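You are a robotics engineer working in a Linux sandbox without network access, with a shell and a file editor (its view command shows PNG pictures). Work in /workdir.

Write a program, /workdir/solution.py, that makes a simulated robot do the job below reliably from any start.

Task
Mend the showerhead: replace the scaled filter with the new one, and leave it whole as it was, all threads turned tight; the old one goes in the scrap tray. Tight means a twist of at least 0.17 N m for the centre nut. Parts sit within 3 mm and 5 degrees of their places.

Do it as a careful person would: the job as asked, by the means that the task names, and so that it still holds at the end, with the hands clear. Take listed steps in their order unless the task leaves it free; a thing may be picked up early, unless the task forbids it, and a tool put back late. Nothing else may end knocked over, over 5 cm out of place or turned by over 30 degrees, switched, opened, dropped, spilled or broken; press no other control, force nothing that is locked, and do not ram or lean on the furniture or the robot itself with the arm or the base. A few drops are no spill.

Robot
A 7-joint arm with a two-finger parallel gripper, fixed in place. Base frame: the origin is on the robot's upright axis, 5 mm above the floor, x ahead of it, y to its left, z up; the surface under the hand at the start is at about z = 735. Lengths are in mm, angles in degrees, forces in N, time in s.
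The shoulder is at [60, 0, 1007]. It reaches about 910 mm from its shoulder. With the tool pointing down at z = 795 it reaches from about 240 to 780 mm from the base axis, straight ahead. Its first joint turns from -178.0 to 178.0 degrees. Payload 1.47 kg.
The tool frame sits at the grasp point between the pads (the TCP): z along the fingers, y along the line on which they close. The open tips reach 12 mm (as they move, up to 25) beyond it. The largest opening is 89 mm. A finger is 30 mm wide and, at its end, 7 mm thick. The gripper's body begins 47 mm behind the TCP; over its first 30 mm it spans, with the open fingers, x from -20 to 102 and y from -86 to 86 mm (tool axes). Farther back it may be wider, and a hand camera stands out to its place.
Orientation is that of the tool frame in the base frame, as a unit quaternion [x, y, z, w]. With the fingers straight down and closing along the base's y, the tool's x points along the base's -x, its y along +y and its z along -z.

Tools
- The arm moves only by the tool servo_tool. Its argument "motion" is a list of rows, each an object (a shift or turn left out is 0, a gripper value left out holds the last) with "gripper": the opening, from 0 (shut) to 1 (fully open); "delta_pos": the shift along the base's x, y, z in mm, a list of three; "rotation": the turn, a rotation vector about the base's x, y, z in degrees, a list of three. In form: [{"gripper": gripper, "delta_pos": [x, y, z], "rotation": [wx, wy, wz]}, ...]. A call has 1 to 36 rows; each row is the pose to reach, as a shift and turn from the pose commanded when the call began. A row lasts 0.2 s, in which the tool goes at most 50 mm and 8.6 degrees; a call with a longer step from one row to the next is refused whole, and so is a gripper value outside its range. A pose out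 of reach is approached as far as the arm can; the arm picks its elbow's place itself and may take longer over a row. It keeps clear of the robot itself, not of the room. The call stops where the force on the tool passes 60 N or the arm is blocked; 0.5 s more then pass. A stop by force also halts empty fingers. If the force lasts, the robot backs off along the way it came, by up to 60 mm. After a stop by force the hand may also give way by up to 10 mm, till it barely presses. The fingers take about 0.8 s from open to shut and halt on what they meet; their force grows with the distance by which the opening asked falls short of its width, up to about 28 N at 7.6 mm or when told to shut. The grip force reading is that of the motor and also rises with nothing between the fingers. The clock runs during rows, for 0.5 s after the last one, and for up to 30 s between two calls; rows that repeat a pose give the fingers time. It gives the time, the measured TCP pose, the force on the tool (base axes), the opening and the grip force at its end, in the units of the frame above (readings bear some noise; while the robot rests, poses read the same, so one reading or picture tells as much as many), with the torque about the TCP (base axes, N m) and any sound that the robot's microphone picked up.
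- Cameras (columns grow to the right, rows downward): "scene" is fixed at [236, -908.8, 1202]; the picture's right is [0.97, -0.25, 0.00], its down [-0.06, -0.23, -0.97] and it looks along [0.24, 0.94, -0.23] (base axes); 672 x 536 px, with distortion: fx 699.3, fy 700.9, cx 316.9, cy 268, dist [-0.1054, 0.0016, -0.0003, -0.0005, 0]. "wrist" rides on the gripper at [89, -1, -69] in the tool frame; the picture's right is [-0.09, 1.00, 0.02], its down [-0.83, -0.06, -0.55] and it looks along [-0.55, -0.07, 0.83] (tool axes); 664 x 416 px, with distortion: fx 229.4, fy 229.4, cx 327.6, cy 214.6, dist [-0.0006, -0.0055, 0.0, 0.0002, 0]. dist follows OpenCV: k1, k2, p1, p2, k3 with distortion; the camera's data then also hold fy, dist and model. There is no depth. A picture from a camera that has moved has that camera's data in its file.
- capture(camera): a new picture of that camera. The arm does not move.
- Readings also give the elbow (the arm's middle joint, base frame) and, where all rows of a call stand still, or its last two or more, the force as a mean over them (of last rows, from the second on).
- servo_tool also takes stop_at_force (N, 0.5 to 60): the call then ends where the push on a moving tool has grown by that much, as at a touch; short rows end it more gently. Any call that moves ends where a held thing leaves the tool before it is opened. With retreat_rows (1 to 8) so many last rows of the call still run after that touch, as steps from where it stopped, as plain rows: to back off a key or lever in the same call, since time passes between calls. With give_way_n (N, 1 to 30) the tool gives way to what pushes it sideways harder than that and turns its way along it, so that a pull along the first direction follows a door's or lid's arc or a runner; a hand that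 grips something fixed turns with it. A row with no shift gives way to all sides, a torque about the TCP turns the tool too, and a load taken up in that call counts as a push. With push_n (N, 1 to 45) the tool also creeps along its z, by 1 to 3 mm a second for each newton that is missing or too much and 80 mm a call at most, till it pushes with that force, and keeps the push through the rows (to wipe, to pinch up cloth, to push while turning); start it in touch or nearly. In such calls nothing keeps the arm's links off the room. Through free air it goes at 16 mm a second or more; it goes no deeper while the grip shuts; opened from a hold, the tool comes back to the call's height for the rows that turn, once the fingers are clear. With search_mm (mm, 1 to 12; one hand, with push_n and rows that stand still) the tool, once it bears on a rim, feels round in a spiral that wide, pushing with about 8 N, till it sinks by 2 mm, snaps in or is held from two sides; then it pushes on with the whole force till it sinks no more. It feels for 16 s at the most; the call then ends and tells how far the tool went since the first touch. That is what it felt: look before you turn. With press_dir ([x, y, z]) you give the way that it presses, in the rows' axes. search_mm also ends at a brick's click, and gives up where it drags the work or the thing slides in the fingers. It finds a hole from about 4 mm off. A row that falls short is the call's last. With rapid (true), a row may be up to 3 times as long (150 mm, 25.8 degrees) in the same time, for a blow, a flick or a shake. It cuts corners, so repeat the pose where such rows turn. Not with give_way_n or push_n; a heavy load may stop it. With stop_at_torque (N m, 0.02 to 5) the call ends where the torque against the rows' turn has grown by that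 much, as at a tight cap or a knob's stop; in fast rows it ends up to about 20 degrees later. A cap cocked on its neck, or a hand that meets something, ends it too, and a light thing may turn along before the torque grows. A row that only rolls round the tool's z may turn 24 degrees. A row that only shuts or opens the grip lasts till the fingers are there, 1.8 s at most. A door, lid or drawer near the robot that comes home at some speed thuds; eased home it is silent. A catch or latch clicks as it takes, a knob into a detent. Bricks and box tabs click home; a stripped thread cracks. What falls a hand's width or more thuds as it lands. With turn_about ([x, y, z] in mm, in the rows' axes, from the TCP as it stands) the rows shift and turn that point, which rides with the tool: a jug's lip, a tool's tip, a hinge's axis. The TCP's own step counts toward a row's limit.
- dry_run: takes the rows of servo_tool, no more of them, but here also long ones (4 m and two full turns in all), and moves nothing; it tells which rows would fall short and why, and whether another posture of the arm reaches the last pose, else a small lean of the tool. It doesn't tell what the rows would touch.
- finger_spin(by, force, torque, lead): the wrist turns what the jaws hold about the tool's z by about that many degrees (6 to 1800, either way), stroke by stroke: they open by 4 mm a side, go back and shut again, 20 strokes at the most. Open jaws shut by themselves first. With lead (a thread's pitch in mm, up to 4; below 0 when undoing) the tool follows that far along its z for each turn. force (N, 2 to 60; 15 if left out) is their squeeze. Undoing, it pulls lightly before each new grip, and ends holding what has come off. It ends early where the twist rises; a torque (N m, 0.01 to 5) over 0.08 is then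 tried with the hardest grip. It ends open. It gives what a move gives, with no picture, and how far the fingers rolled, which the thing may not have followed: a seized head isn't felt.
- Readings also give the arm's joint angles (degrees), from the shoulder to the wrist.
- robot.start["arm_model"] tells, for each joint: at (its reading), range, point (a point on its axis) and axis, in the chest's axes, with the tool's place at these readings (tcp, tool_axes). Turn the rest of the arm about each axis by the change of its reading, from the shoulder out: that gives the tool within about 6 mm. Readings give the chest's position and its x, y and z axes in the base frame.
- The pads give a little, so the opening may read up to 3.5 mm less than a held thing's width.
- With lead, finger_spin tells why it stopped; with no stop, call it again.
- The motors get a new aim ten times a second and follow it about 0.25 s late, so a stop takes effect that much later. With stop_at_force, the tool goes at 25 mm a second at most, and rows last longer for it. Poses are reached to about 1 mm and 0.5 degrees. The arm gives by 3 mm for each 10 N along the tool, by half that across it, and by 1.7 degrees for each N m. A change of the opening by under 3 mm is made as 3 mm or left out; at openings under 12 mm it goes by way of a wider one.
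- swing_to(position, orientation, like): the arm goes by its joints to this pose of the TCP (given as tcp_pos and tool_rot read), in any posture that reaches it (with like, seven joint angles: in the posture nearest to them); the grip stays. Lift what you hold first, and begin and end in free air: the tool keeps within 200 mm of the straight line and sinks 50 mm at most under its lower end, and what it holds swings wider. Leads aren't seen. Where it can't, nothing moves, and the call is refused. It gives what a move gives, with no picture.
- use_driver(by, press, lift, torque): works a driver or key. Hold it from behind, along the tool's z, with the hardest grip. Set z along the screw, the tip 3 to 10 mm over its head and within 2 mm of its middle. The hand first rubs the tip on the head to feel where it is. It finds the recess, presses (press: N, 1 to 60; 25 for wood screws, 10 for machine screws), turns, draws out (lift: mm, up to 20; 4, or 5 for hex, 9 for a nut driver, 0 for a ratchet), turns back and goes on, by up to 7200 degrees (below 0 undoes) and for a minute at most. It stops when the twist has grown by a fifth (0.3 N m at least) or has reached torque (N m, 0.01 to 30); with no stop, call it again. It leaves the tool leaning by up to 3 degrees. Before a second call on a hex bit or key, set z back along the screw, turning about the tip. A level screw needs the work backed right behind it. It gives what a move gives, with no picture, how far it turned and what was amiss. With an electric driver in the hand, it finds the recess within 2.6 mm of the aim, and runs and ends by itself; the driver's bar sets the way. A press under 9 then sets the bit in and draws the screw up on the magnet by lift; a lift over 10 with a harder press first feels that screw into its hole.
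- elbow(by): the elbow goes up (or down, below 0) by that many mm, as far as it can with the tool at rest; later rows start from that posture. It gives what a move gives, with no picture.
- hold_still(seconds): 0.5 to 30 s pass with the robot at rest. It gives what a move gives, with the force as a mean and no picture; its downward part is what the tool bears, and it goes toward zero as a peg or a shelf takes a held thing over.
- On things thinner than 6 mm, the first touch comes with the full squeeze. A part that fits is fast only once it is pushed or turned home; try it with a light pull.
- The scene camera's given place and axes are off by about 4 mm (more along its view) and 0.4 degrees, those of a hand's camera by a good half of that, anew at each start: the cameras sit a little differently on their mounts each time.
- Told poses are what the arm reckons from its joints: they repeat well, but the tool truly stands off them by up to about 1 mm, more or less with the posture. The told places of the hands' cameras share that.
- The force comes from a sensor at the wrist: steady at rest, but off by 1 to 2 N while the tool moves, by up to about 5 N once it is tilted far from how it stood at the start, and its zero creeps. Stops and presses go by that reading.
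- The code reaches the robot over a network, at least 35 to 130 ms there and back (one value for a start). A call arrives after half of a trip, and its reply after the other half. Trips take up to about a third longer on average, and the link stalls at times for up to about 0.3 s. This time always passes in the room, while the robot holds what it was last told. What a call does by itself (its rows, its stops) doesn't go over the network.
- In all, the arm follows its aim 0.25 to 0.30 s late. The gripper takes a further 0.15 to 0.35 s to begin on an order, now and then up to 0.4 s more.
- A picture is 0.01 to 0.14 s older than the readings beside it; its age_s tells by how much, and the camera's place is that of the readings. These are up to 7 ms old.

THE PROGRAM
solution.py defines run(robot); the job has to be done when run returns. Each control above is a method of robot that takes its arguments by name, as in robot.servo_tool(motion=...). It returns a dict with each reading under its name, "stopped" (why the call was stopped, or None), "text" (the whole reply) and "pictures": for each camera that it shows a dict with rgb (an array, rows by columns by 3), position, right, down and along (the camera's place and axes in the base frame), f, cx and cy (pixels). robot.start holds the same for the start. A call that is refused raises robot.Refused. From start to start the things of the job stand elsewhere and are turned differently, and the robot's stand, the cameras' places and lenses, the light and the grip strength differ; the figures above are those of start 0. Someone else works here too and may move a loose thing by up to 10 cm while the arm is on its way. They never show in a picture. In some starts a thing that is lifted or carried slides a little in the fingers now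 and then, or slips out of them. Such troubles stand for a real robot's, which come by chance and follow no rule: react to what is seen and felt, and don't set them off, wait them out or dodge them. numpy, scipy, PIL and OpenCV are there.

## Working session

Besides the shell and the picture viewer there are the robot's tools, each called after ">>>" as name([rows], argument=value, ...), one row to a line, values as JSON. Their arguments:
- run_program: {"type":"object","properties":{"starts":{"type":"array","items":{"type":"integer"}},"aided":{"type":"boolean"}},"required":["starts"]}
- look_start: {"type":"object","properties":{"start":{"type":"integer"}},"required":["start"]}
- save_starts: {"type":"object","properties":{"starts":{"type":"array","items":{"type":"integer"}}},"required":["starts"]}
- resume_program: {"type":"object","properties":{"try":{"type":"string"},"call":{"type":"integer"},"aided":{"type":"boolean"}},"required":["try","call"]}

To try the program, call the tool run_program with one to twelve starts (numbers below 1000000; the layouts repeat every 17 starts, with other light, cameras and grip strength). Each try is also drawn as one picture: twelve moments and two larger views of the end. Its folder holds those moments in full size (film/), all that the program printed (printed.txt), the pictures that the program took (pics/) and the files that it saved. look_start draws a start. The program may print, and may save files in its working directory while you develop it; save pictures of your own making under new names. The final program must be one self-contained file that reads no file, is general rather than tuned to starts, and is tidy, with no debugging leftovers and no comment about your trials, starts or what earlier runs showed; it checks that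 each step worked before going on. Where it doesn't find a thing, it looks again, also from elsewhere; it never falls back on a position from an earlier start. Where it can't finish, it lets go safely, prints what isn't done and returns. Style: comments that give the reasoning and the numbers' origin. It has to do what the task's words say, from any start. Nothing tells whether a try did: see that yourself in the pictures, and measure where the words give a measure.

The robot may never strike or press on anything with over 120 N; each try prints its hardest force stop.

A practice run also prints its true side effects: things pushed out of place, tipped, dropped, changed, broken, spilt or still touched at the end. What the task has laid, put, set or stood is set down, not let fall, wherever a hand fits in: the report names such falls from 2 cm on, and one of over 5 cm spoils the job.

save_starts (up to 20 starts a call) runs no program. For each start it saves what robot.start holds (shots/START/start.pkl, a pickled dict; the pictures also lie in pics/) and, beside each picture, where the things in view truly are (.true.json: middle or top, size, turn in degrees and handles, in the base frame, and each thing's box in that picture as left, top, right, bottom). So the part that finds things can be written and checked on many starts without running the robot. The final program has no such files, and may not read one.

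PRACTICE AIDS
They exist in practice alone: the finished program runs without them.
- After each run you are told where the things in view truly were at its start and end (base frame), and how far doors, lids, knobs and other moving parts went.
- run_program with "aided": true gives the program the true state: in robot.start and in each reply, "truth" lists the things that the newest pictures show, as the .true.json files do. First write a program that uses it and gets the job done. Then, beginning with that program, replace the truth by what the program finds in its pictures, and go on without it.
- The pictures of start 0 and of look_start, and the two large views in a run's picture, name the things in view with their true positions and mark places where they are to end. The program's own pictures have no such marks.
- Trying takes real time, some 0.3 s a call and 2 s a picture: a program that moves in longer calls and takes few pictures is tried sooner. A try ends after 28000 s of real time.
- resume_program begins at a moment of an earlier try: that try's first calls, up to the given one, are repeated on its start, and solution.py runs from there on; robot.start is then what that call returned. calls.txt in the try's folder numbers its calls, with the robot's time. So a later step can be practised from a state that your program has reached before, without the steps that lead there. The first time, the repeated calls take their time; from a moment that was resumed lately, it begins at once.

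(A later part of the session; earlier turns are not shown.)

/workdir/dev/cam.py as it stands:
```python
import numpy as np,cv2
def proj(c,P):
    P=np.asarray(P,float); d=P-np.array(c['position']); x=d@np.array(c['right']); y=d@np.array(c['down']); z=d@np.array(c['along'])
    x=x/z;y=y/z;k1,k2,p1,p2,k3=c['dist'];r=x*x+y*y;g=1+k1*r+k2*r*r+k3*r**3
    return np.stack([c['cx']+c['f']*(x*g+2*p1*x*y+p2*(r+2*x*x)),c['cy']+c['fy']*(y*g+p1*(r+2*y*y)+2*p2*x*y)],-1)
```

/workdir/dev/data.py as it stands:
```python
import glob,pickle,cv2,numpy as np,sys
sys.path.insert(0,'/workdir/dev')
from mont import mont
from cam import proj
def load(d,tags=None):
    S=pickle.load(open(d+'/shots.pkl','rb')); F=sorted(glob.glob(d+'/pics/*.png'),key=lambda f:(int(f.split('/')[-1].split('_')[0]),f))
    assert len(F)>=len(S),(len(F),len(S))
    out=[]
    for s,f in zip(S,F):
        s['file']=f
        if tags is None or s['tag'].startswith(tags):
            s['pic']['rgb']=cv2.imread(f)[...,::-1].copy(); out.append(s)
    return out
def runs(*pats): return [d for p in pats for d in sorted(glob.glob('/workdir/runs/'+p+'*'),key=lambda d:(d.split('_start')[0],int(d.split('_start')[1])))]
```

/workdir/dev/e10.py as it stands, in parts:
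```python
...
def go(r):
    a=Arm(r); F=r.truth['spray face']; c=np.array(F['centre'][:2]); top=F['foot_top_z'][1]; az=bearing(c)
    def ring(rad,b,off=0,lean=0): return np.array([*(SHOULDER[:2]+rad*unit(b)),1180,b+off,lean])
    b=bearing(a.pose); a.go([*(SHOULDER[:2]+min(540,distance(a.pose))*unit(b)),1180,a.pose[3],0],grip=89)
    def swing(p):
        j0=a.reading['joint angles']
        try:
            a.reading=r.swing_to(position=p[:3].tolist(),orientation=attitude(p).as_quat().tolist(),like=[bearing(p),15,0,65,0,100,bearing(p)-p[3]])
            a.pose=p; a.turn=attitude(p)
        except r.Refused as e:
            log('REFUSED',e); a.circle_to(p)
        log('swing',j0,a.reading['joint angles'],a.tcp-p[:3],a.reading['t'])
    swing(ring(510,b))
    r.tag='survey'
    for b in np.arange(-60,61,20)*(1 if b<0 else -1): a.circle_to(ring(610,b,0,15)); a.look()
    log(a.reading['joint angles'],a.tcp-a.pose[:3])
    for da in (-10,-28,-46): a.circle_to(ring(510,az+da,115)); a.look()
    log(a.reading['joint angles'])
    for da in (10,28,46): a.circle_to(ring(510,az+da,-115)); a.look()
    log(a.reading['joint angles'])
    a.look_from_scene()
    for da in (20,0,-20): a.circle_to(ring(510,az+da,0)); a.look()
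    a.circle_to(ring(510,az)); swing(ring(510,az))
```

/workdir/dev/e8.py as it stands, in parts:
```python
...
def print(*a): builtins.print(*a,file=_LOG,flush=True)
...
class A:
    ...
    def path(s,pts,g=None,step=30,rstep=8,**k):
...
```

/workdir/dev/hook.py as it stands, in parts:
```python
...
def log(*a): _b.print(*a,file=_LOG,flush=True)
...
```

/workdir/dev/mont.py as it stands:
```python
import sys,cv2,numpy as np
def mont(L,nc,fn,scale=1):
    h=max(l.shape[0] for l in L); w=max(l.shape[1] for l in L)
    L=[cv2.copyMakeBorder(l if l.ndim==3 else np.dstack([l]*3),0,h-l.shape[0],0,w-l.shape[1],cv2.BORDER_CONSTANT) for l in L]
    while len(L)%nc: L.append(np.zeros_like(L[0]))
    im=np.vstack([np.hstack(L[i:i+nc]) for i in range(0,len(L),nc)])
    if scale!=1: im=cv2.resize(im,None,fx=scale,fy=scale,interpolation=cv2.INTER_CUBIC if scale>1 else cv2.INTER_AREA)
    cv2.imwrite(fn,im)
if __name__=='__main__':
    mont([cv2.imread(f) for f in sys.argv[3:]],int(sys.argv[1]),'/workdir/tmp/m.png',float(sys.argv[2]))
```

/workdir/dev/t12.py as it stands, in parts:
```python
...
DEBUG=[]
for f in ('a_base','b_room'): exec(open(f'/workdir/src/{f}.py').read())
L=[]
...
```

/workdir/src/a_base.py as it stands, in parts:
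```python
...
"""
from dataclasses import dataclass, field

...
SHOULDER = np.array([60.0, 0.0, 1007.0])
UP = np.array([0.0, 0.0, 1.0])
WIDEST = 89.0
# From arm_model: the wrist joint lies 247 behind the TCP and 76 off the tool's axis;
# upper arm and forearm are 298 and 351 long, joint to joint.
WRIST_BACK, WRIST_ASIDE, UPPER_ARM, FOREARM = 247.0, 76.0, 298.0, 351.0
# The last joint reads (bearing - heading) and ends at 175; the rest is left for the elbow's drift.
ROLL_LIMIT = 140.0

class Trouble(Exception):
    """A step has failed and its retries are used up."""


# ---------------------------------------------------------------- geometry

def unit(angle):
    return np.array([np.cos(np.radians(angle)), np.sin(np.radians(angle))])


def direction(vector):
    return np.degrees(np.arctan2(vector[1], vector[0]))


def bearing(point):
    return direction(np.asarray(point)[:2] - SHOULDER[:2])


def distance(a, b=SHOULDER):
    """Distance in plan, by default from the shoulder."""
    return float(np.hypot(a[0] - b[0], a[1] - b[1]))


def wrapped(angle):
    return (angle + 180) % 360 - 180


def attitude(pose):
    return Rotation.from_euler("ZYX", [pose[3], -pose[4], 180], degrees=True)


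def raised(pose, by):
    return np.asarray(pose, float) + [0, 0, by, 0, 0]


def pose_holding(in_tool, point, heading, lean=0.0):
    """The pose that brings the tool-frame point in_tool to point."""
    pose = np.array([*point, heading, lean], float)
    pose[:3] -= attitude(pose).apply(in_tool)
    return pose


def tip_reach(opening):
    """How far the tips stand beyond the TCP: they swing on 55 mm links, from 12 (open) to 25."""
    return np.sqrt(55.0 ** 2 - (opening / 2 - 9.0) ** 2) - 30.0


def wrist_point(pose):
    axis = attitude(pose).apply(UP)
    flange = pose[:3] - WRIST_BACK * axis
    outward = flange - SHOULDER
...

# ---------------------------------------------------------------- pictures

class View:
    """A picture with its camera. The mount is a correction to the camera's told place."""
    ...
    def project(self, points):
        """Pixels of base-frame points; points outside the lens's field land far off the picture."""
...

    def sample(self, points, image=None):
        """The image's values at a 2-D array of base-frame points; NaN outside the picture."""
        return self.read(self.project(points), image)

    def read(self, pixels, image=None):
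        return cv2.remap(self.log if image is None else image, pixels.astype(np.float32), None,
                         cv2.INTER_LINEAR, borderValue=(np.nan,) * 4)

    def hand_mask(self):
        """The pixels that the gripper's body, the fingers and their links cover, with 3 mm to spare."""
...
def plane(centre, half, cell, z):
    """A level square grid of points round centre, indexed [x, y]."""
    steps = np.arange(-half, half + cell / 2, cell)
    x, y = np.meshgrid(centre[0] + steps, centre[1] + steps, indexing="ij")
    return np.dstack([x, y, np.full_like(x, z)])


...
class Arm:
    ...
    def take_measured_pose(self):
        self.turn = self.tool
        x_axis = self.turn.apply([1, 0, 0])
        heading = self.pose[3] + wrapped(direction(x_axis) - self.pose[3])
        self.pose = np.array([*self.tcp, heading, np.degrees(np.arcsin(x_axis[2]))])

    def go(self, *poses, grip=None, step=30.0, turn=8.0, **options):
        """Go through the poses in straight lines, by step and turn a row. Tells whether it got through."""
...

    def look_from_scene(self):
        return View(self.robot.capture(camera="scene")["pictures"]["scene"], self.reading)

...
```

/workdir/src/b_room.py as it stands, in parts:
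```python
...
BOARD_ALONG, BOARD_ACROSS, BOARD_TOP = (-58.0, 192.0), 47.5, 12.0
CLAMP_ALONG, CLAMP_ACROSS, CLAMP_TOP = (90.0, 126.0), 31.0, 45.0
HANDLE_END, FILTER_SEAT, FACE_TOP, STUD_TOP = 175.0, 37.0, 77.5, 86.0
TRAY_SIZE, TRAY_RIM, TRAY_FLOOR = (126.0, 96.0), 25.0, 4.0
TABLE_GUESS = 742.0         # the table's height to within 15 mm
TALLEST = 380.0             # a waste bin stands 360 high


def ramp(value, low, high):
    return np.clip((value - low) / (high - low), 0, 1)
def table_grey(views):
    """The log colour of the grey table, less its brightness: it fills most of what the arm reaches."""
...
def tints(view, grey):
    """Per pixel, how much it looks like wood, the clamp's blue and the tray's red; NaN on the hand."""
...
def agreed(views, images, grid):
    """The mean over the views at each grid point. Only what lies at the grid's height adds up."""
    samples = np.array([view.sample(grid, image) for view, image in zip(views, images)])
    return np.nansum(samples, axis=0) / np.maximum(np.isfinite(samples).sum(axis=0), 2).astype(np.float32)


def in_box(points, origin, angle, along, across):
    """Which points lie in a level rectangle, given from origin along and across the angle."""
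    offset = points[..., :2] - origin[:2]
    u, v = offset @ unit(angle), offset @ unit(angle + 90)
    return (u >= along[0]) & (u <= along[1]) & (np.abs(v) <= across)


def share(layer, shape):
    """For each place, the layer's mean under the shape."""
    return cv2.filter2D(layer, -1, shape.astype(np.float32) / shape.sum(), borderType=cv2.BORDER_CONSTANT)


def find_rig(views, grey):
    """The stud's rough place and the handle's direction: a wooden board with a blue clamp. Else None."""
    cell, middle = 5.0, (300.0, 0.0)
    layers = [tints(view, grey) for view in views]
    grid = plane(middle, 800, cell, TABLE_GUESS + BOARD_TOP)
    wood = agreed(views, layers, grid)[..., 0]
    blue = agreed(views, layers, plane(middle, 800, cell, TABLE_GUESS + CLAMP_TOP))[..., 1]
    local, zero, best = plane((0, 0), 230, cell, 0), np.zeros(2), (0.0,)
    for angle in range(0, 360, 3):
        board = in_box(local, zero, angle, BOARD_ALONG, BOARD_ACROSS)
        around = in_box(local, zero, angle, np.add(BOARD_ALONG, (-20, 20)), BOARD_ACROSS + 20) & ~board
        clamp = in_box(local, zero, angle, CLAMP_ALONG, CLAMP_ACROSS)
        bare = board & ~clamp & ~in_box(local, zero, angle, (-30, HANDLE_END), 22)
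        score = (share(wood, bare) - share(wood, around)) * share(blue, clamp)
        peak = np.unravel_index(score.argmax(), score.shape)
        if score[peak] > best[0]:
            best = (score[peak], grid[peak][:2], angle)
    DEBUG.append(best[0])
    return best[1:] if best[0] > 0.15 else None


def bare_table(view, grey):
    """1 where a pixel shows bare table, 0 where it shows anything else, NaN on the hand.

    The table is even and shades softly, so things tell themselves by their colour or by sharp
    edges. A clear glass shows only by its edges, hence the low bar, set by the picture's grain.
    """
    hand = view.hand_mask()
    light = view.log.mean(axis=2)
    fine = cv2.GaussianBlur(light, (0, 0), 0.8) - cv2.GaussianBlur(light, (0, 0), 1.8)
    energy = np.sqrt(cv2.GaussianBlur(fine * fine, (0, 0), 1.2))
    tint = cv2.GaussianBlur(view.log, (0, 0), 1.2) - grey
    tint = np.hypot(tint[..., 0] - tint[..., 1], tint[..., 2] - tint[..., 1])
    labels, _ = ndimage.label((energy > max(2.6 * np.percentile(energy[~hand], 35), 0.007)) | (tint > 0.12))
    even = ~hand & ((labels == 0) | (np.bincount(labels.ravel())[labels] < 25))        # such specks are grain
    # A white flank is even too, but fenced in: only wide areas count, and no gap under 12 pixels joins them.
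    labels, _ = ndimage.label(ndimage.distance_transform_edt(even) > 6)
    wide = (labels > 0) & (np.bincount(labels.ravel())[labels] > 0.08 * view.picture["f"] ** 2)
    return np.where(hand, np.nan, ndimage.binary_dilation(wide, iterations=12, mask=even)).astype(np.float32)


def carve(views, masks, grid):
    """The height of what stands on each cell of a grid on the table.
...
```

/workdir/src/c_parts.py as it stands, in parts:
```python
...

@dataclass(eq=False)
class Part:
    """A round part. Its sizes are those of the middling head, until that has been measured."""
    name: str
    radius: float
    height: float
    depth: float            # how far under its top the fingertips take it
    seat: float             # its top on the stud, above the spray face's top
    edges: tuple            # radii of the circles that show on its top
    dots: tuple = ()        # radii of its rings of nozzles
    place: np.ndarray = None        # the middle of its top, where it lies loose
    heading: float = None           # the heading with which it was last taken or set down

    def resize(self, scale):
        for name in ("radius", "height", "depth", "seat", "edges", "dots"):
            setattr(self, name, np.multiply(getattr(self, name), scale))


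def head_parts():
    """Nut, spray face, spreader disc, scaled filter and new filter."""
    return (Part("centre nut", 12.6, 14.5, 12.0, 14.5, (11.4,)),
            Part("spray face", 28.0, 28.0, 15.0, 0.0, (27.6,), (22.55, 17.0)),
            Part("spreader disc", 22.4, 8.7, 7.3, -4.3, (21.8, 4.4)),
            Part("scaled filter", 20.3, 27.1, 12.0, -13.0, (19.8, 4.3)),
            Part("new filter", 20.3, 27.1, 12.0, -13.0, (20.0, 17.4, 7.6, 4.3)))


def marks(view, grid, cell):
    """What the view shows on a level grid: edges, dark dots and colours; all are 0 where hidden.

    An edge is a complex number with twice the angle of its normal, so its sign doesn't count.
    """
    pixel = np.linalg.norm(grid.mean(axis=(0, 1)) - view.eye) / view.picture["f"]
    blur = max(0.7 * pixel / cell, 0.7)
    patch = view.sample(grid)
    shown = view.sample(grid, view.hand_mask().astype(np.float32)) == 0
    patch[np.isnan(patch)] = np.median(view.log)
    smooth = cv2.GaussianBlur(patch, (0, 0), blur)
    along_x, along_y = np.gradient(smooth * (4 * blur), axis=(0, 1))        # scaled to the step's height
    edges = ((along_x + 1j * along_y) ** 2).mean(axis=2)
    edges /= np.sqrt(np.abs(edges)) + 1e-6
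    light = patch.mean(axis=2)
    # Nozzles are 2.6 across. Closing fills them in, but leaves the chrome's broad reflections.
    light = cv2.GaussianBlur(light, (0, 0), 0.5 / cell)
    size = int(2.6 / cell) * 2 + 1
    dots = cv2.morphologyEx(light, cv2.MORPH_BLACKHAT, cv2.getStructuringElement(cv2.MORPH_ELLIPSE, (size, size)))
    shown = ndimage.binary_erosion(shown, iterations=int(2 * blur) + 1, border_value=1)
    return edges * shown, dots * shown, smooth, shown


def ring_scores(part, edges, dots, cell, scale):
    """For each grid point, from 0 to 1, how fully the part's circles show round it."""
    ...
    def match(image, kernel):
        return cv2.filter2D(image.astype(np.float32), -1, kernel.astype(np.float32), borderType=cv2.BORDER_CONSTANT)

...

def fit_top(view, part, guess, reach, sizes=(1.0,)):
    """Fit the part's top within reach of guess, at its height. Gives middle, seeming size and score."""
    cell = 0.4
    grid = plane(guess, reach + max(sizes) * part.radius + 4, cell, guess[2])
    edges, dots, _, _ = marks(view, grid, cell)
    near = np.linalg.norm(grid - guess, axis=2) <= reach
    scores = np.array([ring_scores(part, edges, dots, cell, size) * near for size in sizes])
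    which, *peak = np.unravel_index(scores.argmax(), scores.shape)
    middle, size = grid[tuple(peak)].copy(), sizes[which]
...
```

View /workdir/tmp/m.png

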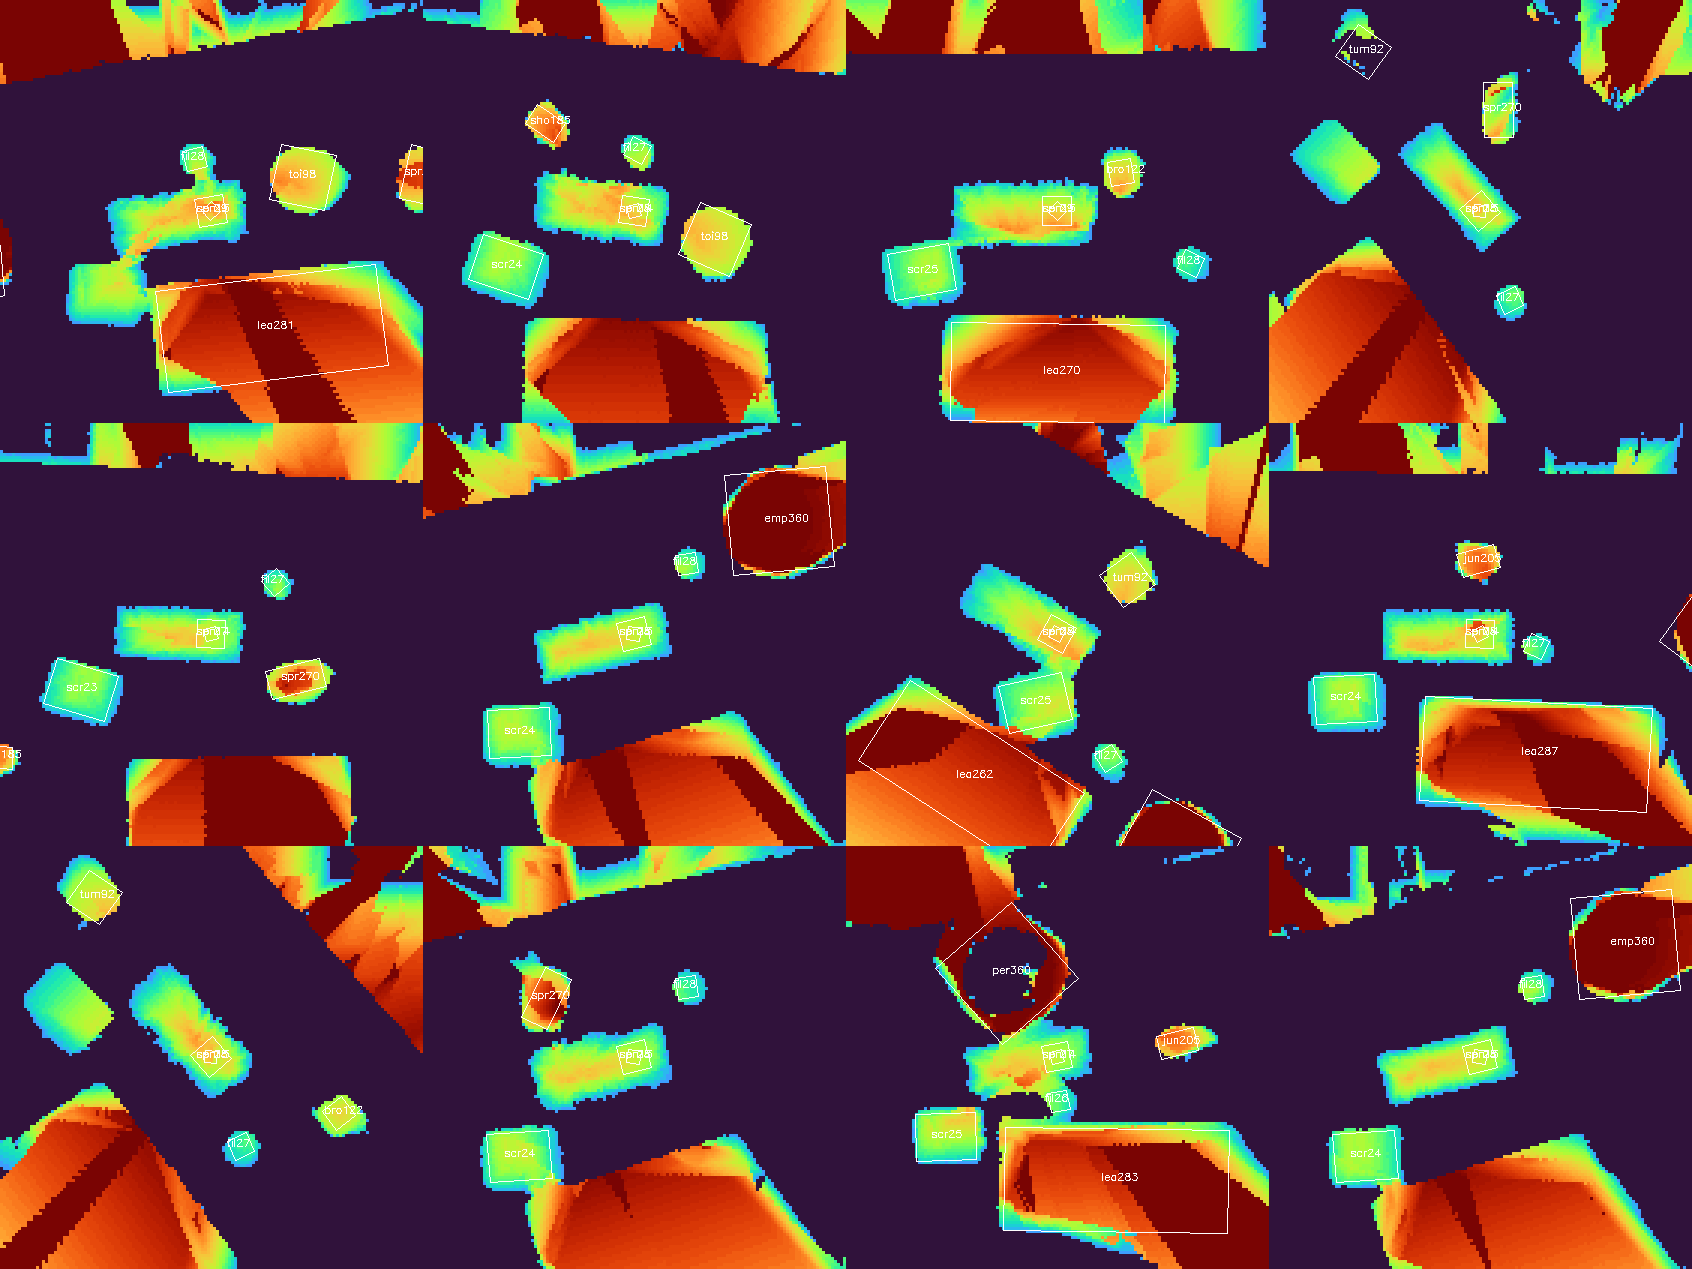

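```bash
cd /workdir
python3 - <<'EOF'
s=open('src/a_base.py').read()
a=s.index('def direction'); b=s.index('# ---------------------------------------------------------------- pictures')
s=s[:a]+'''def direction(vector):
    return np.degrees(np.arctan2(vector[..., 1], vector[..., 0]))


def bearing(point):
    return direction(np.asarray(point)[..., :2] - SHOULDER[:2])


def distance(a, b=SHOULDER):
    """Distance in plan, by default from the shoulder."""
    return np.linalg.norm(np.asarray(a)[..., :2] - np.asarray(b)[..., :2], axis=-1)


def normalised(vector):
    return vector / np.linalg.norm(vector, axis=-1, keepdims=True)


def wrapped(angle):
    return (angle + 180) % 360 - 180


def attitude(pose):
    heading, lean = pose[..., 3], pose[..., 4]
    return Rotation.from_euler("ZYX", np.stack([heading, -lean, np.full_like(lean, 180)], -1), degrees=True)


def raised(pose, by):
    return pose + np.multiply.outer(by, [0, 0, 1, 0, 0])


def pose_holding(in_tool, point, heading, lean):
    """The pose that brings the tool-frame point in_tool to point."""
    pose = np.array([*point, heading, lean], float)
    pose[:3] -= attitude(pose).apply(in_tool)
    return pose


def tip_reach(opening):
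    """How far the tips stand beyond the TCP: they swing on 55 mm links, from 12 (open) to 25."""
    return np.sqrt(55.0 ** 2 - (opening / 2 - 9.0) ** 2) - 30.0


def tips_at(point, opening, heading, lean):
    """The pose with the fingertips centred over point and their lowest corner level with it."""
    corner = FINGER_WIDTH / 2 * abs(np.sin(np.radians(lean)))
    return pose_holding([0, 0, tip_reach(opening)], point + corner * UP, heading, lean)


def wrist_point(pose):
    axis = attitude(pose).apply(UP)
    flange = pose[..., :3] - WRIST_BACK * axis
    outward = flange - SHOULDER
    return flange - WRIST_ASIDE * normalised(outward - axis * (outward * axis).sum(axis=-1, keepdims=True))


def elbow_point(wrist):
    """Where the elbow is when it stands over the line from the shoulder to the wrist."""
    stretch = np.linalg.norm(wrist - SHOULDER, axis=-1, keepdims=True)
    line = (wrist - SHOULDER) / stretch
    along = np.clip((UPPER_ARM ** 2 - FOREARM ** 2 + stretch ** 2) / (2 * stretch), -UPPER_ARM, UPPER_ARM)
    return SHOULDER + along * line + np.sqrt(UPPER_ARM ** 2 - along ** 2) * normalised(UP - line * line[..., 2:])


def reachable(pose, spare=12.0):
    """Whether the arm gets there short of full stretch and of the last joint's end."""
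    stretch = np.linalg.norm(wrist_point(pose) - SHOULDER, axis=-1)
    roll = np.abs(pose[..., 3] - bearing(pose))
    return (stretch > 200) & (stretch < UPPER_ARM + FOREARM - spare) & (roll < ROLL_LIMIT - spare)


def hand_balls(opening):
    """Balls (x, y, z in the tool frame, radius) that enclose the hand but for its fingers."""
    balls = [(93, 0, -80, 27), (60, 0, -112, 14), (-42, 0, -97, 26)]        # camera, its strut, the box behind
    balls += [(0, 0, z, 48) for z in range(-130, -291, -40)]
    for side in (-1, 1):
        balls += [(0, side * 25, -85, 38), (0, side * (opening / 4 + 47), -62, 18),
                  (0, side * (opening / 2 + 14), tip_reach(opening) - 50, 15)]
    return np.array(balls, float)


def finger_balls(opening):
    return np.array([(x, side * (opening / 2 + radius - 1), tip_reach(opening) - back, radius)
                     for x in (-9, 9) for side in (-1, 1) for back, radius in ((5, 6), (24, 9))])


'''+s[b:]
s=s.replace("WIDEST = 89.0\n","WIDEST, FINGER_WIDTH = 89.0, 30.0\n").replace("ROLL_LIMIT = 140.0","ROLL_LIMIT = 155.0")
s=s.replace('''    """A step has failed and its retries are used up."""
''','''    """A step has failed and its retries are used up."""


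class Mishap(Trouble):
    """Something has gone wrong with a part that a new attempt can put right."""
''').replace("from dataclasses import dataclass, field","from dataclasses import dataclass")
s=s.replace('''    def sample(self, points, image=None):
        """The image's values at a 2-D array of base-frame points; NaN outside the picture."""
        return self.read(self.project(points), image)

    def read(self, pixels, image=None):
        return cv2.remap(self.log if image is None else image, pixels.astype(np.float32), None,
                         cv2.INTER_LINEAR, borderValue=(np.nan,) * 4)
''','''    def rays(self, pixels):
        picture = self.picture
        lens = np.array([[picture["f"], 0, picture["cx"]], [0, picture.get("fy", picture["f"]), picture["cy"]], UP])
        flat = cv2.undistortPoints(np.array(pixels, float)[:, None], lens, np.array(picture.get("dist", np.zeros(5))))
        return normalised(np.column_stack([flat[:, 0], np.ones(len(flat))]) @ self.axes)

    def sample(self, points, image=None):
        """The image's values at a 2-D array of base-frame points; NaN outside the picture."""
        return cv2.remap(self.log if image is None else image, self.project(points).astype(np.float32), None,
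                         cv2.INTER_LINEAR, borderValue=(np.nan,) * 4)
''')
a=s.index('    def look_from_scene')
s=s[:a]+'''    def twist(self):
        """The tightening twist on what is held. Single readings chatter by 0.15, hence the median."""
        return float(np.median([self.robot.hold_still(seconds=0.5)["torque"][2] for _ in range(5)]))

    def circle_to(self, pose):
        """Go to the pose on an arc round the shoulder, which keeps the last joint in its range."""
        ends = [[distance(p), bearing(p), *p[2:]] for p in (self.pose, pose)]
        count = int(abs(ends[1][1] - ends[0][1]) / 10) + 2
        return self.go(*[[*(SHOULDER[:2] + q[0] * unit(q[1])), *q[2:]] for q in np.linspace(*ends, count)[1:]])

    def swing_to(self, pose):
        """Go to a high pose and end with the elbow up, where it is clear of the table's things."""
        like = [float(bearing(pose)), 15, 0, 65, 0, 100, float(bearing(pose) - pose[3])]
        try:
            self.reading = self.robot.swing_to(position=pose[:3].tolist(), like=like,
                                               orientation=attitude(pose).as_quat().tolist())
            self.pose = pose
            self.take_measured_pose()
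        except self.robot.Refused:
            self.circle_to(pose)


'''
open('src/a_base.py','w').write(s)

s=open('src/b_room.py').read()
s=s.replace("    DEBUG.append(best[0])\n","").replace("best[0] > 0.15","best[0] > 0.12")
s=s.replace("HANDLE_END, FILTER_SEAT, FACE_TOP, STUD_TOP = 175.0, 37.0, 77.5, 86.0","HANDLE_END, BODY_TOP, FACE_TOP, STUD_TOP = 175.0, 50.0, 77.0, 86.0")
s=s.replace("TALLEST = 380.0             # a waste bin stands 360 high\n","""TALLEST = 380.0             # a waste bin stands 360 high
MARGIN = 16.0               # the clearance aimed at: the map's cell and the arm's corner cutting
LEANS = (0.0, -8.0, 8.0, -16.0, 16.0, -24.0, 24.0)
""")
s=s.replace('''def bare_table(''','''def find_tray(views, grey, middle, half, table):
    """The middle of the tray's floor and the direction of its length: a red rectangle. Else None."""
    cell = 3.0
    grid = plane(middle, half, cell, table + 0.7 * TRAY_RIM)
    red = agreed(views, [tints(view, grey) for view in views], grid)[..., 2]
    local, zero, best = plane((0, 0), 105, cell, 0), np.zeros(2), (0.0,)
    length, width = np.divide(TRAY_SIZE, 2)
    for angle in range(0, 180, 4):
        inside = in_box(local, zero, angle, (-length, length), width)
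        around = in_box(local, zero, angle, (-length - 15, length + 15), width + 15) & ~inside
        score = share(red, inside) - share(red, around)
        peak = np.unravel_index(score.argmax(), score.shape)
        if score[peak] > best[0]:
            best = (score[peak], np.append(grid[peak][:2], table + TRAY_FLOOR), angle)
    return best[1:] if best[0] > 0.45 else None


def bare_table(''')
s=s.replace("np.maximum(np.isfinite(samples).sum(axis=0), 2).astype(np.float32)","np.maximum(count, min(2, len(views))).astype(np.float32)").replace("    return np.nansum(samples","    count = np.isfinite(samples).sum(axis=0)\n    return np.nansum(samples")
s+='''def matched_points(views):
    """The places of the printed details that neighbouring views have in common."""
    sift, points = cv2.SIFT_create(contrastThreshold=0.015), [np.zeros((0, 3))]
    found = [sift.detectAndCompute(np.asarray(view.picture["rgb"], np.uint8), np.uint8(~view.hand_mask()))
             for view in views]
    for a, b, (keys_a, looks_a), (keys_b, looks_b) in zip(views, views[1:], found, found[1:]):
        if keys_a and keys_b:
            pairs = cv2.BFMatcher(crossCheck=True).match(looks_a, looks_b)
            from_a = a.rays([keys_a[pair.queryIdx].pt for pair in pairs])
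            from_b = b.rays([keys_b[pair.trainIdx].pt for pair in pairs])
            normal, base = np.cross(from_a, from_b), b.eye - a.eye
            along = (np.cross(base, from_b) * normal).sum(axis=1) / (normal ** 2).sum(axis=1)
            points.append((a.eye + along[:, None] * from_a)[np.abs(normalised(normal) @ base) < 4])
    return np.vstack(points)


def leaflet_height(views, grid):
    """The height of the leaflet's leaning face over each cell of a grid on the table; inf elsewhere.

    No view sees table through the air over it, so by its outline alone it would be a wall.
    """
    points = matched_points(views) - grid[0, 0, 2] * UP
    points = points[(points[:, 2] > 15) & (points[:, 2] < TALLEST)]
    rows, best = np.column_stack([points[:, :2], np.ones(len(points))]), np.zeros(len(points), bool)
    chance = np.random.default_rng(0)
    for _ in range(600 if len(points) > 3 else 0):
        three = chance.choice(len(points), 3, replace=False)
        face = np.linalg.lstsq(rows[three], points[three, 2], rcond=None)[0]
        on_face = np.abs(rows @ face - points[:, 2]) < 8
        if 0.7 < np.hypot(*face[:2]) < 3 and on_face.sum() > best.sum():
            best = on_face
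    if best.sum() < 40:
        return np.full(grid.shape[:2], np.inf)
    face = np.linalg.lstsq(rows[best], points[best, 2], rcond=None)[0]
    across = unit(direction(face) + 90)
    left, right = np.percentile(points[best, :2] @ across, (1, 99)) + [-40, 40]       # its blank margins
    height, sideways = grid[..., :2] @ face[:2] + face[2], grid[..., :2] @ across
    return np.where((height > -30) & (sideways > left) & (sideways < right), np.maximum(height, 0) + 8, np.inf)


class Room:
    """What stands round the head, and the ways that the hand has among it."""
    CELL = 6.0

    def __init__(self, views, grey, stud, handle, tray, parts):
        self.table, self.stud, self.parts = stud[2] - FACE_TOP, stud, parts
        self.grid = grid = plane(stud, 480, self.CELL, self.table)
        carved = carve(views, [bare_table(view, grey) for view in views], grid)
        # Carving roofs wide things over and bridges narrow gaps, so known things get their own shapes.
        board = in_box(grid, stud, handle, np.add(BOARD_ALONG, (-4, 8)), BOARD_ACROSS + 4)
        known = board | self.under_tray(tray)
        for part in parts:
            known |= distance(grid, part.place) < part.radius
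        beside = ndimage.distance_transform_edt(~known) * self.CELL
        things = (carved > 0) & (beside > 14)
        things &= (beside > 40) | ndimage.binary_dilation(things & (beside > 40), iterations=5)
        # Outlines lose a thing's narrow top and pale spots: fill it out to its full height.
        carved = ndimage.maximum_filter(carved * things, 13)
        things = ndimage.binary_closing(things, iterations=3) & (beside > 14) | things
        self.fixed = np.minimum(carved * ndimage.binary_dilation(things), leaflet_height(views, grid))
        for region, top in ((board, BOARD_TOP), (in_box(grid, stud, handle, (0, HANDLE_END), 18), CLAMP_TOP),
                            (in_box(grid, stud, handle, CLAMP_ALONG, CLAMP_ACROSS + 4), CLAMP_TOP),
                            (distance(grid, stud) < 29, BODY_TOP), (distance(grid, stud) < 8, STUD_TOP)):
            self.fixed[region] = top
        self.place_tray(tray)

    def under_tray(self, tray):
        length, width = np.divide(TRAY_SIZE, 2)
        return in_box(self.grid, *tray, (-length, length), width)

    def place_tray(self, tray):
        """Enter the tray, and tabulate the distance to the nearest thing: below 0 inside one."""
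        self.tray = tray
        self.heights = np.maximum(self.fixed, TRAY_RIM * self.under_tray(tray))
        solid = self.heights[..., None] > np.arange(0, TALLEST + 120, self.CELL)
        outside, inside = ndimage.distance_transform_edt(~solid), ndimage.distance_transform_edt(solid)
        self.field = self.CELL * np.where(solid, 0.5 - inside, outside - 0.5).astype(np.float32)

    def at(self, layer, points):
        """A map layer's values under the points."""
        index = np.moveaxis(points[..., :2] - self.grid[0, 0, :2], -1, 0) / self.CELL
        return ndimage.map_coordinates(layer, index, order=0, mode="nearest")

    def gaps(self, poses, balls, but=None):
        """For each pose, the clearance of each ball and of the forearm from all things but the given part."""
        wrist = wrist_point(poses)
        forearm = np.linspace(wrist, elbow_point(wrist), 8, axis=1)[:, :5]      # the rest is above everything
        centres = poses[:, None, :3] + np.einsum("nij,kj->nki", attitude(poses).as_matrix(), balls[:, :3])
        centres = np.concatenate([centres, forearm], axis=1)
        index = np.moveaxis(centres - self.grid[0, 0], -1, 0) / self.CELL
        gaps = ndimage.map_coordinates(self.field, index, order=1, cval=1e3)
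        for part in self.parts:
            if part is not but and part.place is not None:
                aside, above = distance(centres, part.place) - part.radius, centres[..., 2] - part.place[2]
                gaps = np.minimum(gaps, np.maximum(aside, above))
        return gaps - np.append(balls[:, 3], [50.0] * 5)

    def crowding(self, poses, balls, but=None, spare=12.0):
        """For each pose, the squared shortfall of clearance; out of reach counts as far worse."""
        flat = np.reshape(poses, (-1, 5))
        cost = (np.maximum(MARGIN - self.gaps(flat, balls, but), 0) ** 2).sum(axis=1) + 1e6 * ~reachable(flat, spare)
        return cost.reshape(np.shape(poses)[:-1])

    def grip_heading(self, part, place, lean, liked):
        """The cost and the heading of the best way to have the open fingers round the part at place."""
        headings = bearing(place) + wrapped(liked + np.arange(0, 360, 10.0) - bearing(place))
        poses = [part.grip_pose(place, heading, lean) for heading in headings]
        balls = hand_balls(part.opening)
        if distance(place, self.stud) > 10:         # on the stud the fingers are meant to be close
            balls = np.vstack([balls, finger_balls(part.opening)])
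        cost = self.crowding(poses, balls, part) + 0.15 * np.abs(wrapped(headings - liked))
        return cost.min(), headings[cost.argmin()]

    def way(self, start, end, balls):
        """Poses from start to end that keep clear and, in case something slips, as low as they can."""
        ways, middle = [], (start + end) / 2
        aside = unit(direction(end - start) + 90) * min(1.0, distance(start, end) / 150)
        levels = min(start[2], end[2]) + np.arange(0, TALLEST + 80, 8.0)
        for swerve in (0, -70, 70, -150, 150):
            for heading in (middle[3], start[3], end[3]):
                via = np.array([*(middle[:2] + swerve * aside), 0, heading, middle[4]])
                count = int(max(distance(start, via) / 12, abs(end[3] - start[3]) / 14)) + 2
                line = np.vstack([np.linspace(start, via, count), np.linspace(via, end, count)[1:]]) * [1, 1, 0, 1, 1]
                costs = self.crowding(raised(line[:, None], levels), balls, spare=3) + 0.2 * (levels - levels[0])
                # Rise before a thing and sink after it, and don't dip between two.
                level = ndimage.maximum_filter1d(costs.argmin(axis=1), 3)
                level = np.minimum(np.maximum.accumulate(level), np.maximum.accumulate(level[::-1])[::-1])
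                cost = costs[np.arange(len(line)), level].max() + 0.15 * abs(swerve)
                ways.append((cost, [*raised(line, levels[level]), end]))
                if cost < 0.2 * (max(start[2], end[2]) + 40 - levels[0]):       # as good as it gets
                    return ways[-1][1]
        return min(ways, key=lambda way: way[0])[1]

    def parking_place(self, part, lean, liked, shunned):
        """Where the part's top goes on open table near the head, and the heading for it."""
        room = ndimage.distance_transform_edt(self.heights == 0) * self.CELL
        for place in shunned + [other.place for other in self.parts if other.place is not None]:
            room = np.minimum(room, distance(self.grid, place) - 30)
        # Well inside the reach, so that the part can still be had if someone moves it.
        span = distance(self.grid)
        cost = (distance(self.grid, self.stud) + 4 * np.maximum(part.radius + 45 - room, 0)
                + 2 * np.maximum(np.abs(span - 530) - 80, 0) + np.where(room < part.radius + 12, np.inf, 0))
        cost, grid, choices = cost[::3, ::3].ravel(), self.grid[::3, ::3].reshape(-1, 3), []
        for index in np.argsort(cost)[:60]:
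            place = np.append(grid[index, :2], self.table + part.height)
            crowding, heading = self.grip_heading(part, place, lean, liked)
            choices.append((cost[index] + crowding, place, heading))
        cost, place, heading = min(choices, key=lambda choice: choice[0])
        if cost > 1e4:
            raise Trouble(f"there is no free table for the {part.name}")
        return place, heading


'''
open('src/b_room.py','w').write(s)

s=open('src/c_parts.py').read()
a=s.index('@dataclass'); b=s.index('def marks')
s=s[:a]+'''@dataclass(eq=False)
class Part:
    """A round part. Its sizes are those of the middling head, until that has been measured."""
    name: str
    radius: float
    height: float
    depth: float                # how far under its top the fingertips take it
    seat: float                 # its top on the stud, above the spray face's top
    warmth: tuple               # the range of log(red / blue) on its top
    edges: tuple                # radii of the circles that show on its top
    dots: tuple = ()            # radii of its rings of nozzles
    place: np.ndarray = None    # the middle of its top; None while it is carried
    turned: float = 0.0         # how far it is turned from how it first stood

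    @property
    def opening(self):
        """The opening that leaves 8 a side."""
        return 2 * self.radius + 16

    def grip_pose(self, place, heading, lean):
        return tips_at(place - self.depth * UP, 2 * self.radius, heading, lean)

    def resize(self, scale):
        for name in ("radius", "height", "depth", "seat", "edges", "dots"):
            setattr(self, name, np.multiply(getattr(self, name), scale))


def head_parts():
    return (Part("centre nut", 12.6, 14.5, 12.0, 14.5, (-0.25, 0.25), (11.4,)),
            Part("spray face", 28.0, 28.0, 15.0, 0.0, (-0.3, 0.35), (27.6,), (22.55, 17.0)),
            Part("spreader disc", 22.4, 8.7, 7.3, -4.3, (-3.0, -0.35), (21.8, 4.4)),
            Part("scaled filter", 20.3, 27.1, 12.0, -13.0, (0.25, 3.0), (19.8, 4.3)),
            Part("new filter", 20.3, 27.1, 12.0, -13.0, (-0.35, 0.2), (20.0, 17.4, 7.6, 4.3)))


'''+s[b:]
s=s.replace("edges, dark dots and colours; all are 0 where hidden.","edges, dark dots, log(red / blue), and where it sees at all.").replace("return edges * shown, dots * shown, smooth, shown","return edges * shown, dots * shown, smooth[..., 0] - smooth[..., 2], shown")
s=s.replace('''def fit_top(''','''def spot(views, grey, part, middle, half, tops, allowed=None):
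    """Where the views agree on the part's top, at one of the given heights. Gives score and place."""
    cell, best = 1.5, (0.0, None)
    across = int(1.3 * part.radius / cell)
    for top in tops:
        grid = plane(middle, half, cell, top)
        total = count = 0
        for view in views:
            edges, dots, warmth, shown = marks(view, grid, cell)
            warmth = ndimage.uniform_filter(warmth, across) - (grey[0] - grey[2])
            shown = ndimage.minimum_filter(shown, across)
            # A cell of slack each way allows for the error of the camera's mount.
            score = ndimage.maximum_filter(ring_scores(part, edges, dots, cell, 1.0), 3)
            total = total + score * shown * (warmth > part.warmth[0]) * (warmth < part.warmth[1])
            count = count + shown
        score = ndimage.uniform_filter(total / (count + 0.1 * len(views)), 3) * (allowed(grid) if allowed else 1)
        peak = np.unravel_index(score.argmax(), score.shape)
        if score[peak] > best[0]:
            best = (score[peak], grid[peak])
    return best


def fit_top(''')
open('src/c_parts.py','w').write(s)
EOF
cat > dev/t1.py <<'EOF'
import sys,time; sys.path.insert(0,'/workdir/dev')
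from data import *
for f in ('a_base','b_room','c_parts'): exec(open(f'/workdir/src/{f}.py').read())
np.set_printoptions(precision=0,suppress=True,linewidth=200)
def draw(R,t):
    im=cv2.applyColorMap(np.uint8(np.sqrt(R.heights/390)*255),cv2.COLORMAP_TURBO); im=cv2.resize(im,None,fx=2.5,fy=2.5,interpolation=cv2.INTER_NEAREST)
    for n,o in t.items():
        if 'centre' in o:
            p=(np.array(o['centre'][:2])-R.grid[0,0,:2])/6*2.5+1; cv2.polylines(im,[np.int32(cv2.boxPoints(((p[1],p[0]),(o['size'][1]/2.4,o['size'][0]/2.4),-o['yaw'])))],True,(255,255,255),1)
            if o['size'][2]>40: cv2.putText(im,n[:3]+'%d/%d'%(o['size'][2],R.at(R.heights,np.array([o['centre']]))[0]),(int(p[1])-25,int(p[0])),0,.4,(255,255,255))
    return im
L=[]
for d in runs(*sys.argv[1:]):
    S=[s for s in load(d,('survey',)) if s['cam']=='wrist'][:13]
    if not S: continue
    t=S[-1]['truth']; F=t['spray face']; T=t['filter']['foot_top_z'][0]; top=lambda n:np.r_[t[n]['centre'][:2],t[n]['foot_top_z'][1]]
    V=[View(s['pic'],s['state']) for s in S]; t0=time.time(); P=head_parts()
    grey=table_grey(V[:7]); c,ang=find_rig(V,grey)
    s1,stud=spot(V,grey,P[1],c,60,TABLE_GUESS+FACE_TOP+np.arange(-21,22,3.))
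    s3,nut=spot(V,grey,P[0],c,60,TABLE_GUESS+FACE_TOP+15+np.arange(-21,22,3.))
    s2,f=spot(V,grey,P[4],c,420,[stud[2]-FACE_TOP+27]); tray=find_tray(V,grey,stud,480,stud[2]-FACE_TOP)
    for p in P: p.place=stud+p.seat*UP
    P[4].place=f; R=Room(V,grey,stud,ang,tray,P)
    print(d[-11:],c-F['centre'][:2],wrapped(ang-F['yaw']),'face %.2f'%s1,stud-top('spray face'),'nut %.2f'%s3,nut-top('centre nut'),'filter %.2f'%s2,f-top('filter'),'tray',tray[0]-t['scrap']['top'],(tray[1]-t['scrap']['yaw']+90)%180-90,round(time.time()-t0,1))
    L.append(draw(R,t))
mont(L,4,'/workdir/tmp/m.png')
EOF
python3 dev/t1.py 015
```

```text
/015_start0 [ 2. -2.] -1.0 face 0.18 [ 0.  2. -7.] nut 0.49 [ 2.  1. -7.] filter 0.44 [-0.  2. -6.] tray [ 0.  0. -5.] 1.0 9.1
/015_start2 [ 1. -2.] -1.0 face 0.21 [ 1. -0.  1.] nut 0.47 [ 2. -0. -2.] filter 0.52 [0. 0. 0.] tray [3. 0. 0.] 1.0 8.5
/015_start4 [ 4. -2.] 0.0 face 0.22 [ 1.  1. -1.] nut 0.38 [-0. -0. -4.] filter 0.46 [-0. -3.  1.] tray [-1. -2.  1.] 0.0 8.5
/015_start6 [2. 3.] -2.0 face 0.20 [2. 3. 0.] nut 0.37 [0. 3. 0.] filter 0.49 [0. 2. 1.] tray [-2.  2.  1.] 2.0 9.1
/015_start8 [2. 0.] 0.0 face 0.28 [  0.   2. -10.] nut 0.42 [ 2.  2. -7.] filter 0.47 [  0.   2. -11.] tray [  2.   0. -11.] -1.0 8.6
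/015_start9 [ 3. -1.] -1.0 face 0.20 [0. 2. 0.] nut 0.45 [ 0.  0. -1.] filter 0.49 [ 0. -0.  1.] tray [0. 3. 2.] -1.0 9.0
015_start12 [1. 2.] 0.0 face 0.22 [-2.  0.  2.] nut 0.43 [ -0.   2. -10.] filter 0.59 [-2. -2.  1.] tray [ 1. -2.  1.] -3.0 8.7
015_start15 [7. 1.] -2.0 face 0.17 [ 2.  1. -7.] nut 0.33 [ 6.  1. -4.] filter 0.48 [ 3.  2. -8.] tray [ 4.  0. -8.] -1.0 9.0
015_start23 [2. 3.] 1.0 face 0.22 [ 0.  0. -9.] nut 0.48 [ 0.  0. -9.] filter 0.58 [ 2.  0. -8.] tray [ 2. -1. -8.] 2.0 8.6
015_start26 [ 4. -1.] -1.0 face 0.19 [ 2.  2. -3.] nut 0.46 [ 1.  0. -4.] filter 0.51 [ 2. -0. -2.] tray [ 2.  3. -1.] -2.0 8.6
015_start33 [-7.  3.] 1.0 face 0.12 [-6.  6. -2.] nut 0.39 [-4.  3. -1.] filter 0.49 [-6.  6. -5.] tray [-4.  6. -6.] 0.0 9.2
015_start43 [-1. -6.] 2.0 face 0.22 [-1.  2.  0.] nut 0.39 [ 0.  0. -1.] filter 0.53 [-2.  0.  1.] tray [-2. -0.  2.] -2.0 9.1
```

View /workdir/tmp/m.png

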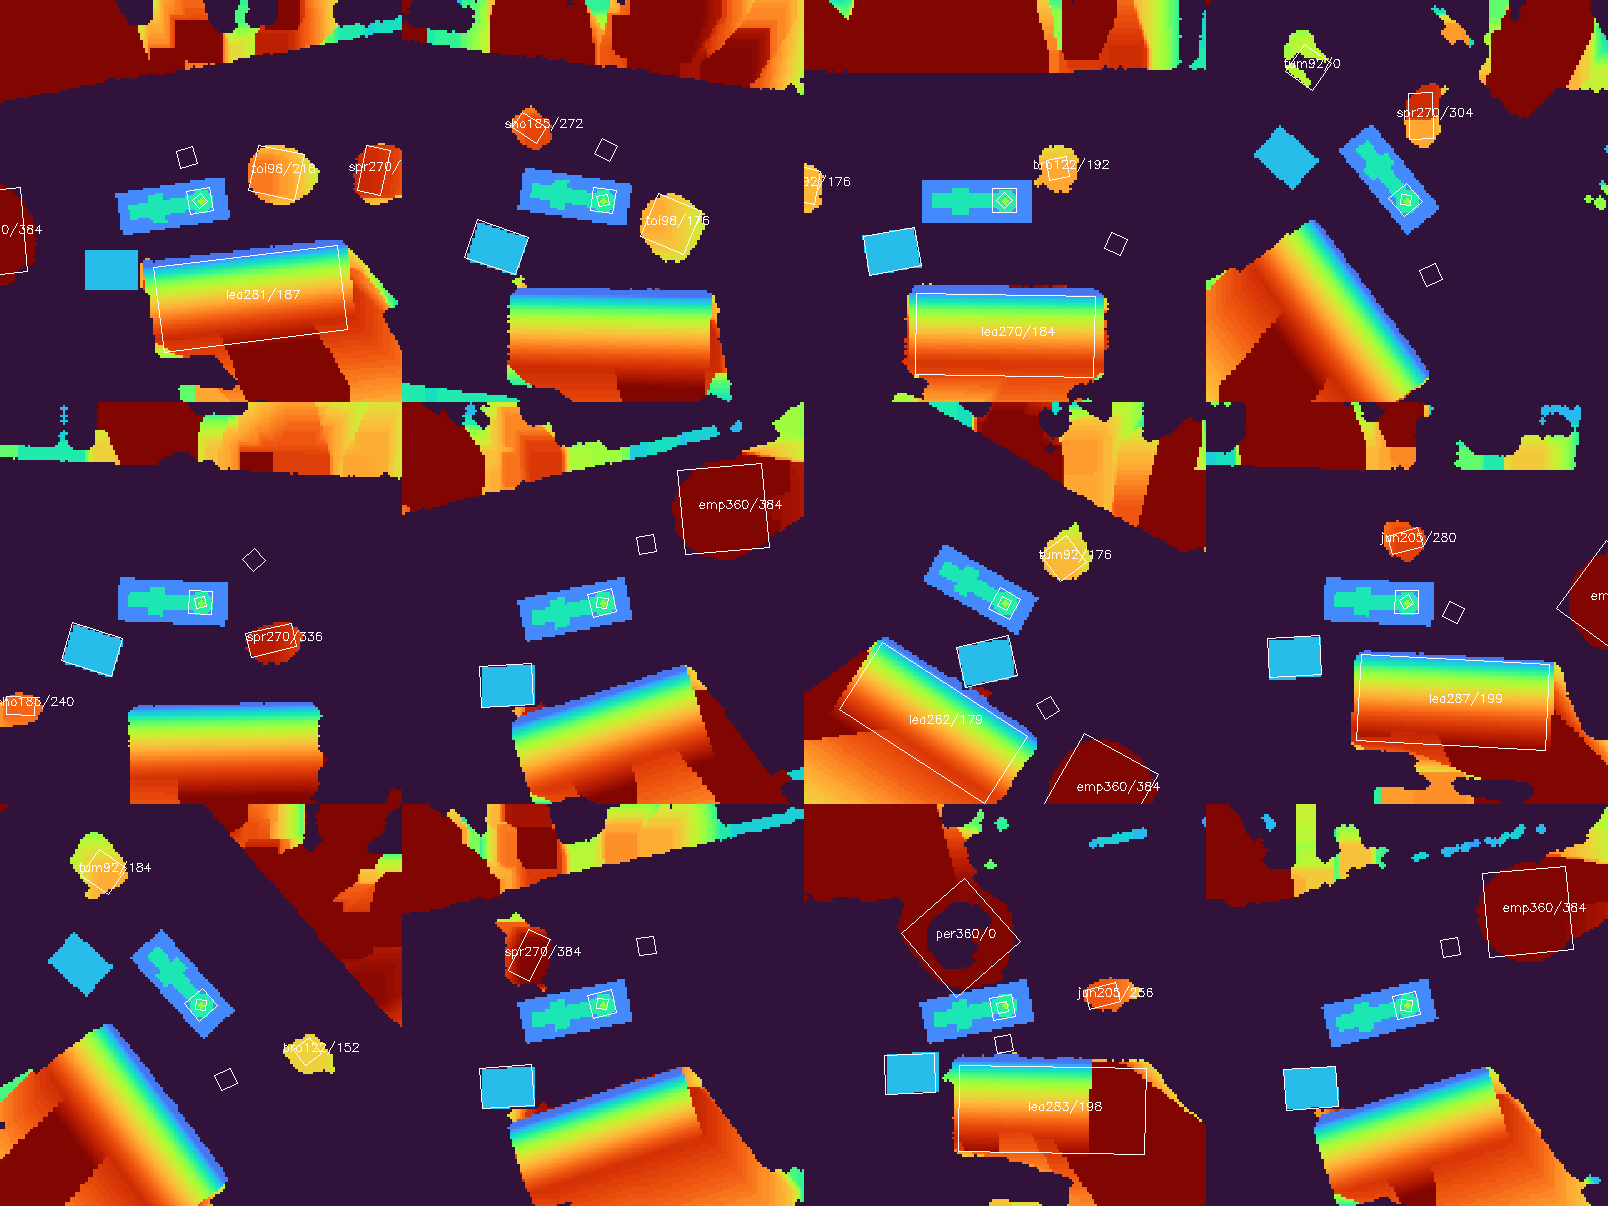

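```bash
cd /workdir && sed -i 's/+ \[-40, 40\]       # its blank margins/+ [-60, 60]       # its blank margins/; s/(height > -30) \& (sideways/(height > -70) \& (sideways/' src/b_room.py && cat > dev/t13.py <<'EOF'
import sys,time; sys.path.insert(0,'/workdir/dev')
from data import *
for f in ('a_base','b_room','c_parts'): exec(open(f'/workdir/src/{f}.py').read())
for d in runs(*sys.argv[1:]):
    A=load(d,('survey','start')); S=[s for s in A[2:] if s['cam']=='wrist']; C=[s for s in A if s['cam']=='scene']
    t=S[-1]['truth']; F=t['spray face']; T=t['filter']['foot_top_z'][0]
    V=[View(s['pic'],s['state']) for s in S+C[1:]]; grey=table_grey(V[:7]); M=[bare_table(v,grey) for v in V[:16]]+[bare_table(V[16],table_grey(V[16:]))]
    grid=plane(F['centre'],480,6,T); Hs=[carve([V[i] for i in I],[M[i] for i in I],grid) for I in (range(13),[*range(13),16],range(16))]
    print(d[-11:],[(n[:3],int(o['size'][2]),[int(H[distance(grid,o['centre'])<40].max()) for H in Hs]) for n,o in t.items() if 'centre' in o and o['size'][2]>40 and n!='leaflet' and distance(o['centre'],F['centre'])<330])
EOF
python3 dev/t13.py 015
```

```text
/015_start0 [('toi', 98, [208, 208, 208])]
/015_start2 [('sho', 185, [272, 320, 264]), ('toi', 98, [176, 184, 192])]
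/015_start4 [('bro', 122, [200, 200, 192])]
/015_start6 [('spr', 270, [304, 344, 304])]
/015_start8 [('spr', 270, [360, 328, 360])]
/015_start9 []
015_start12 [('tum', 92, [176, 176, 176])]
015_start15 [('jun', 205, [272, 256, 272])]
015_start23 [('bro', 122, [144, 144, 144])]
015_start26 [('spr', 270, [384, 384, 384])]
015_start33 [('per', 360, [88, 128, 384]), ('jun', 205, [248, 256, 248])]
015_start43 []
```

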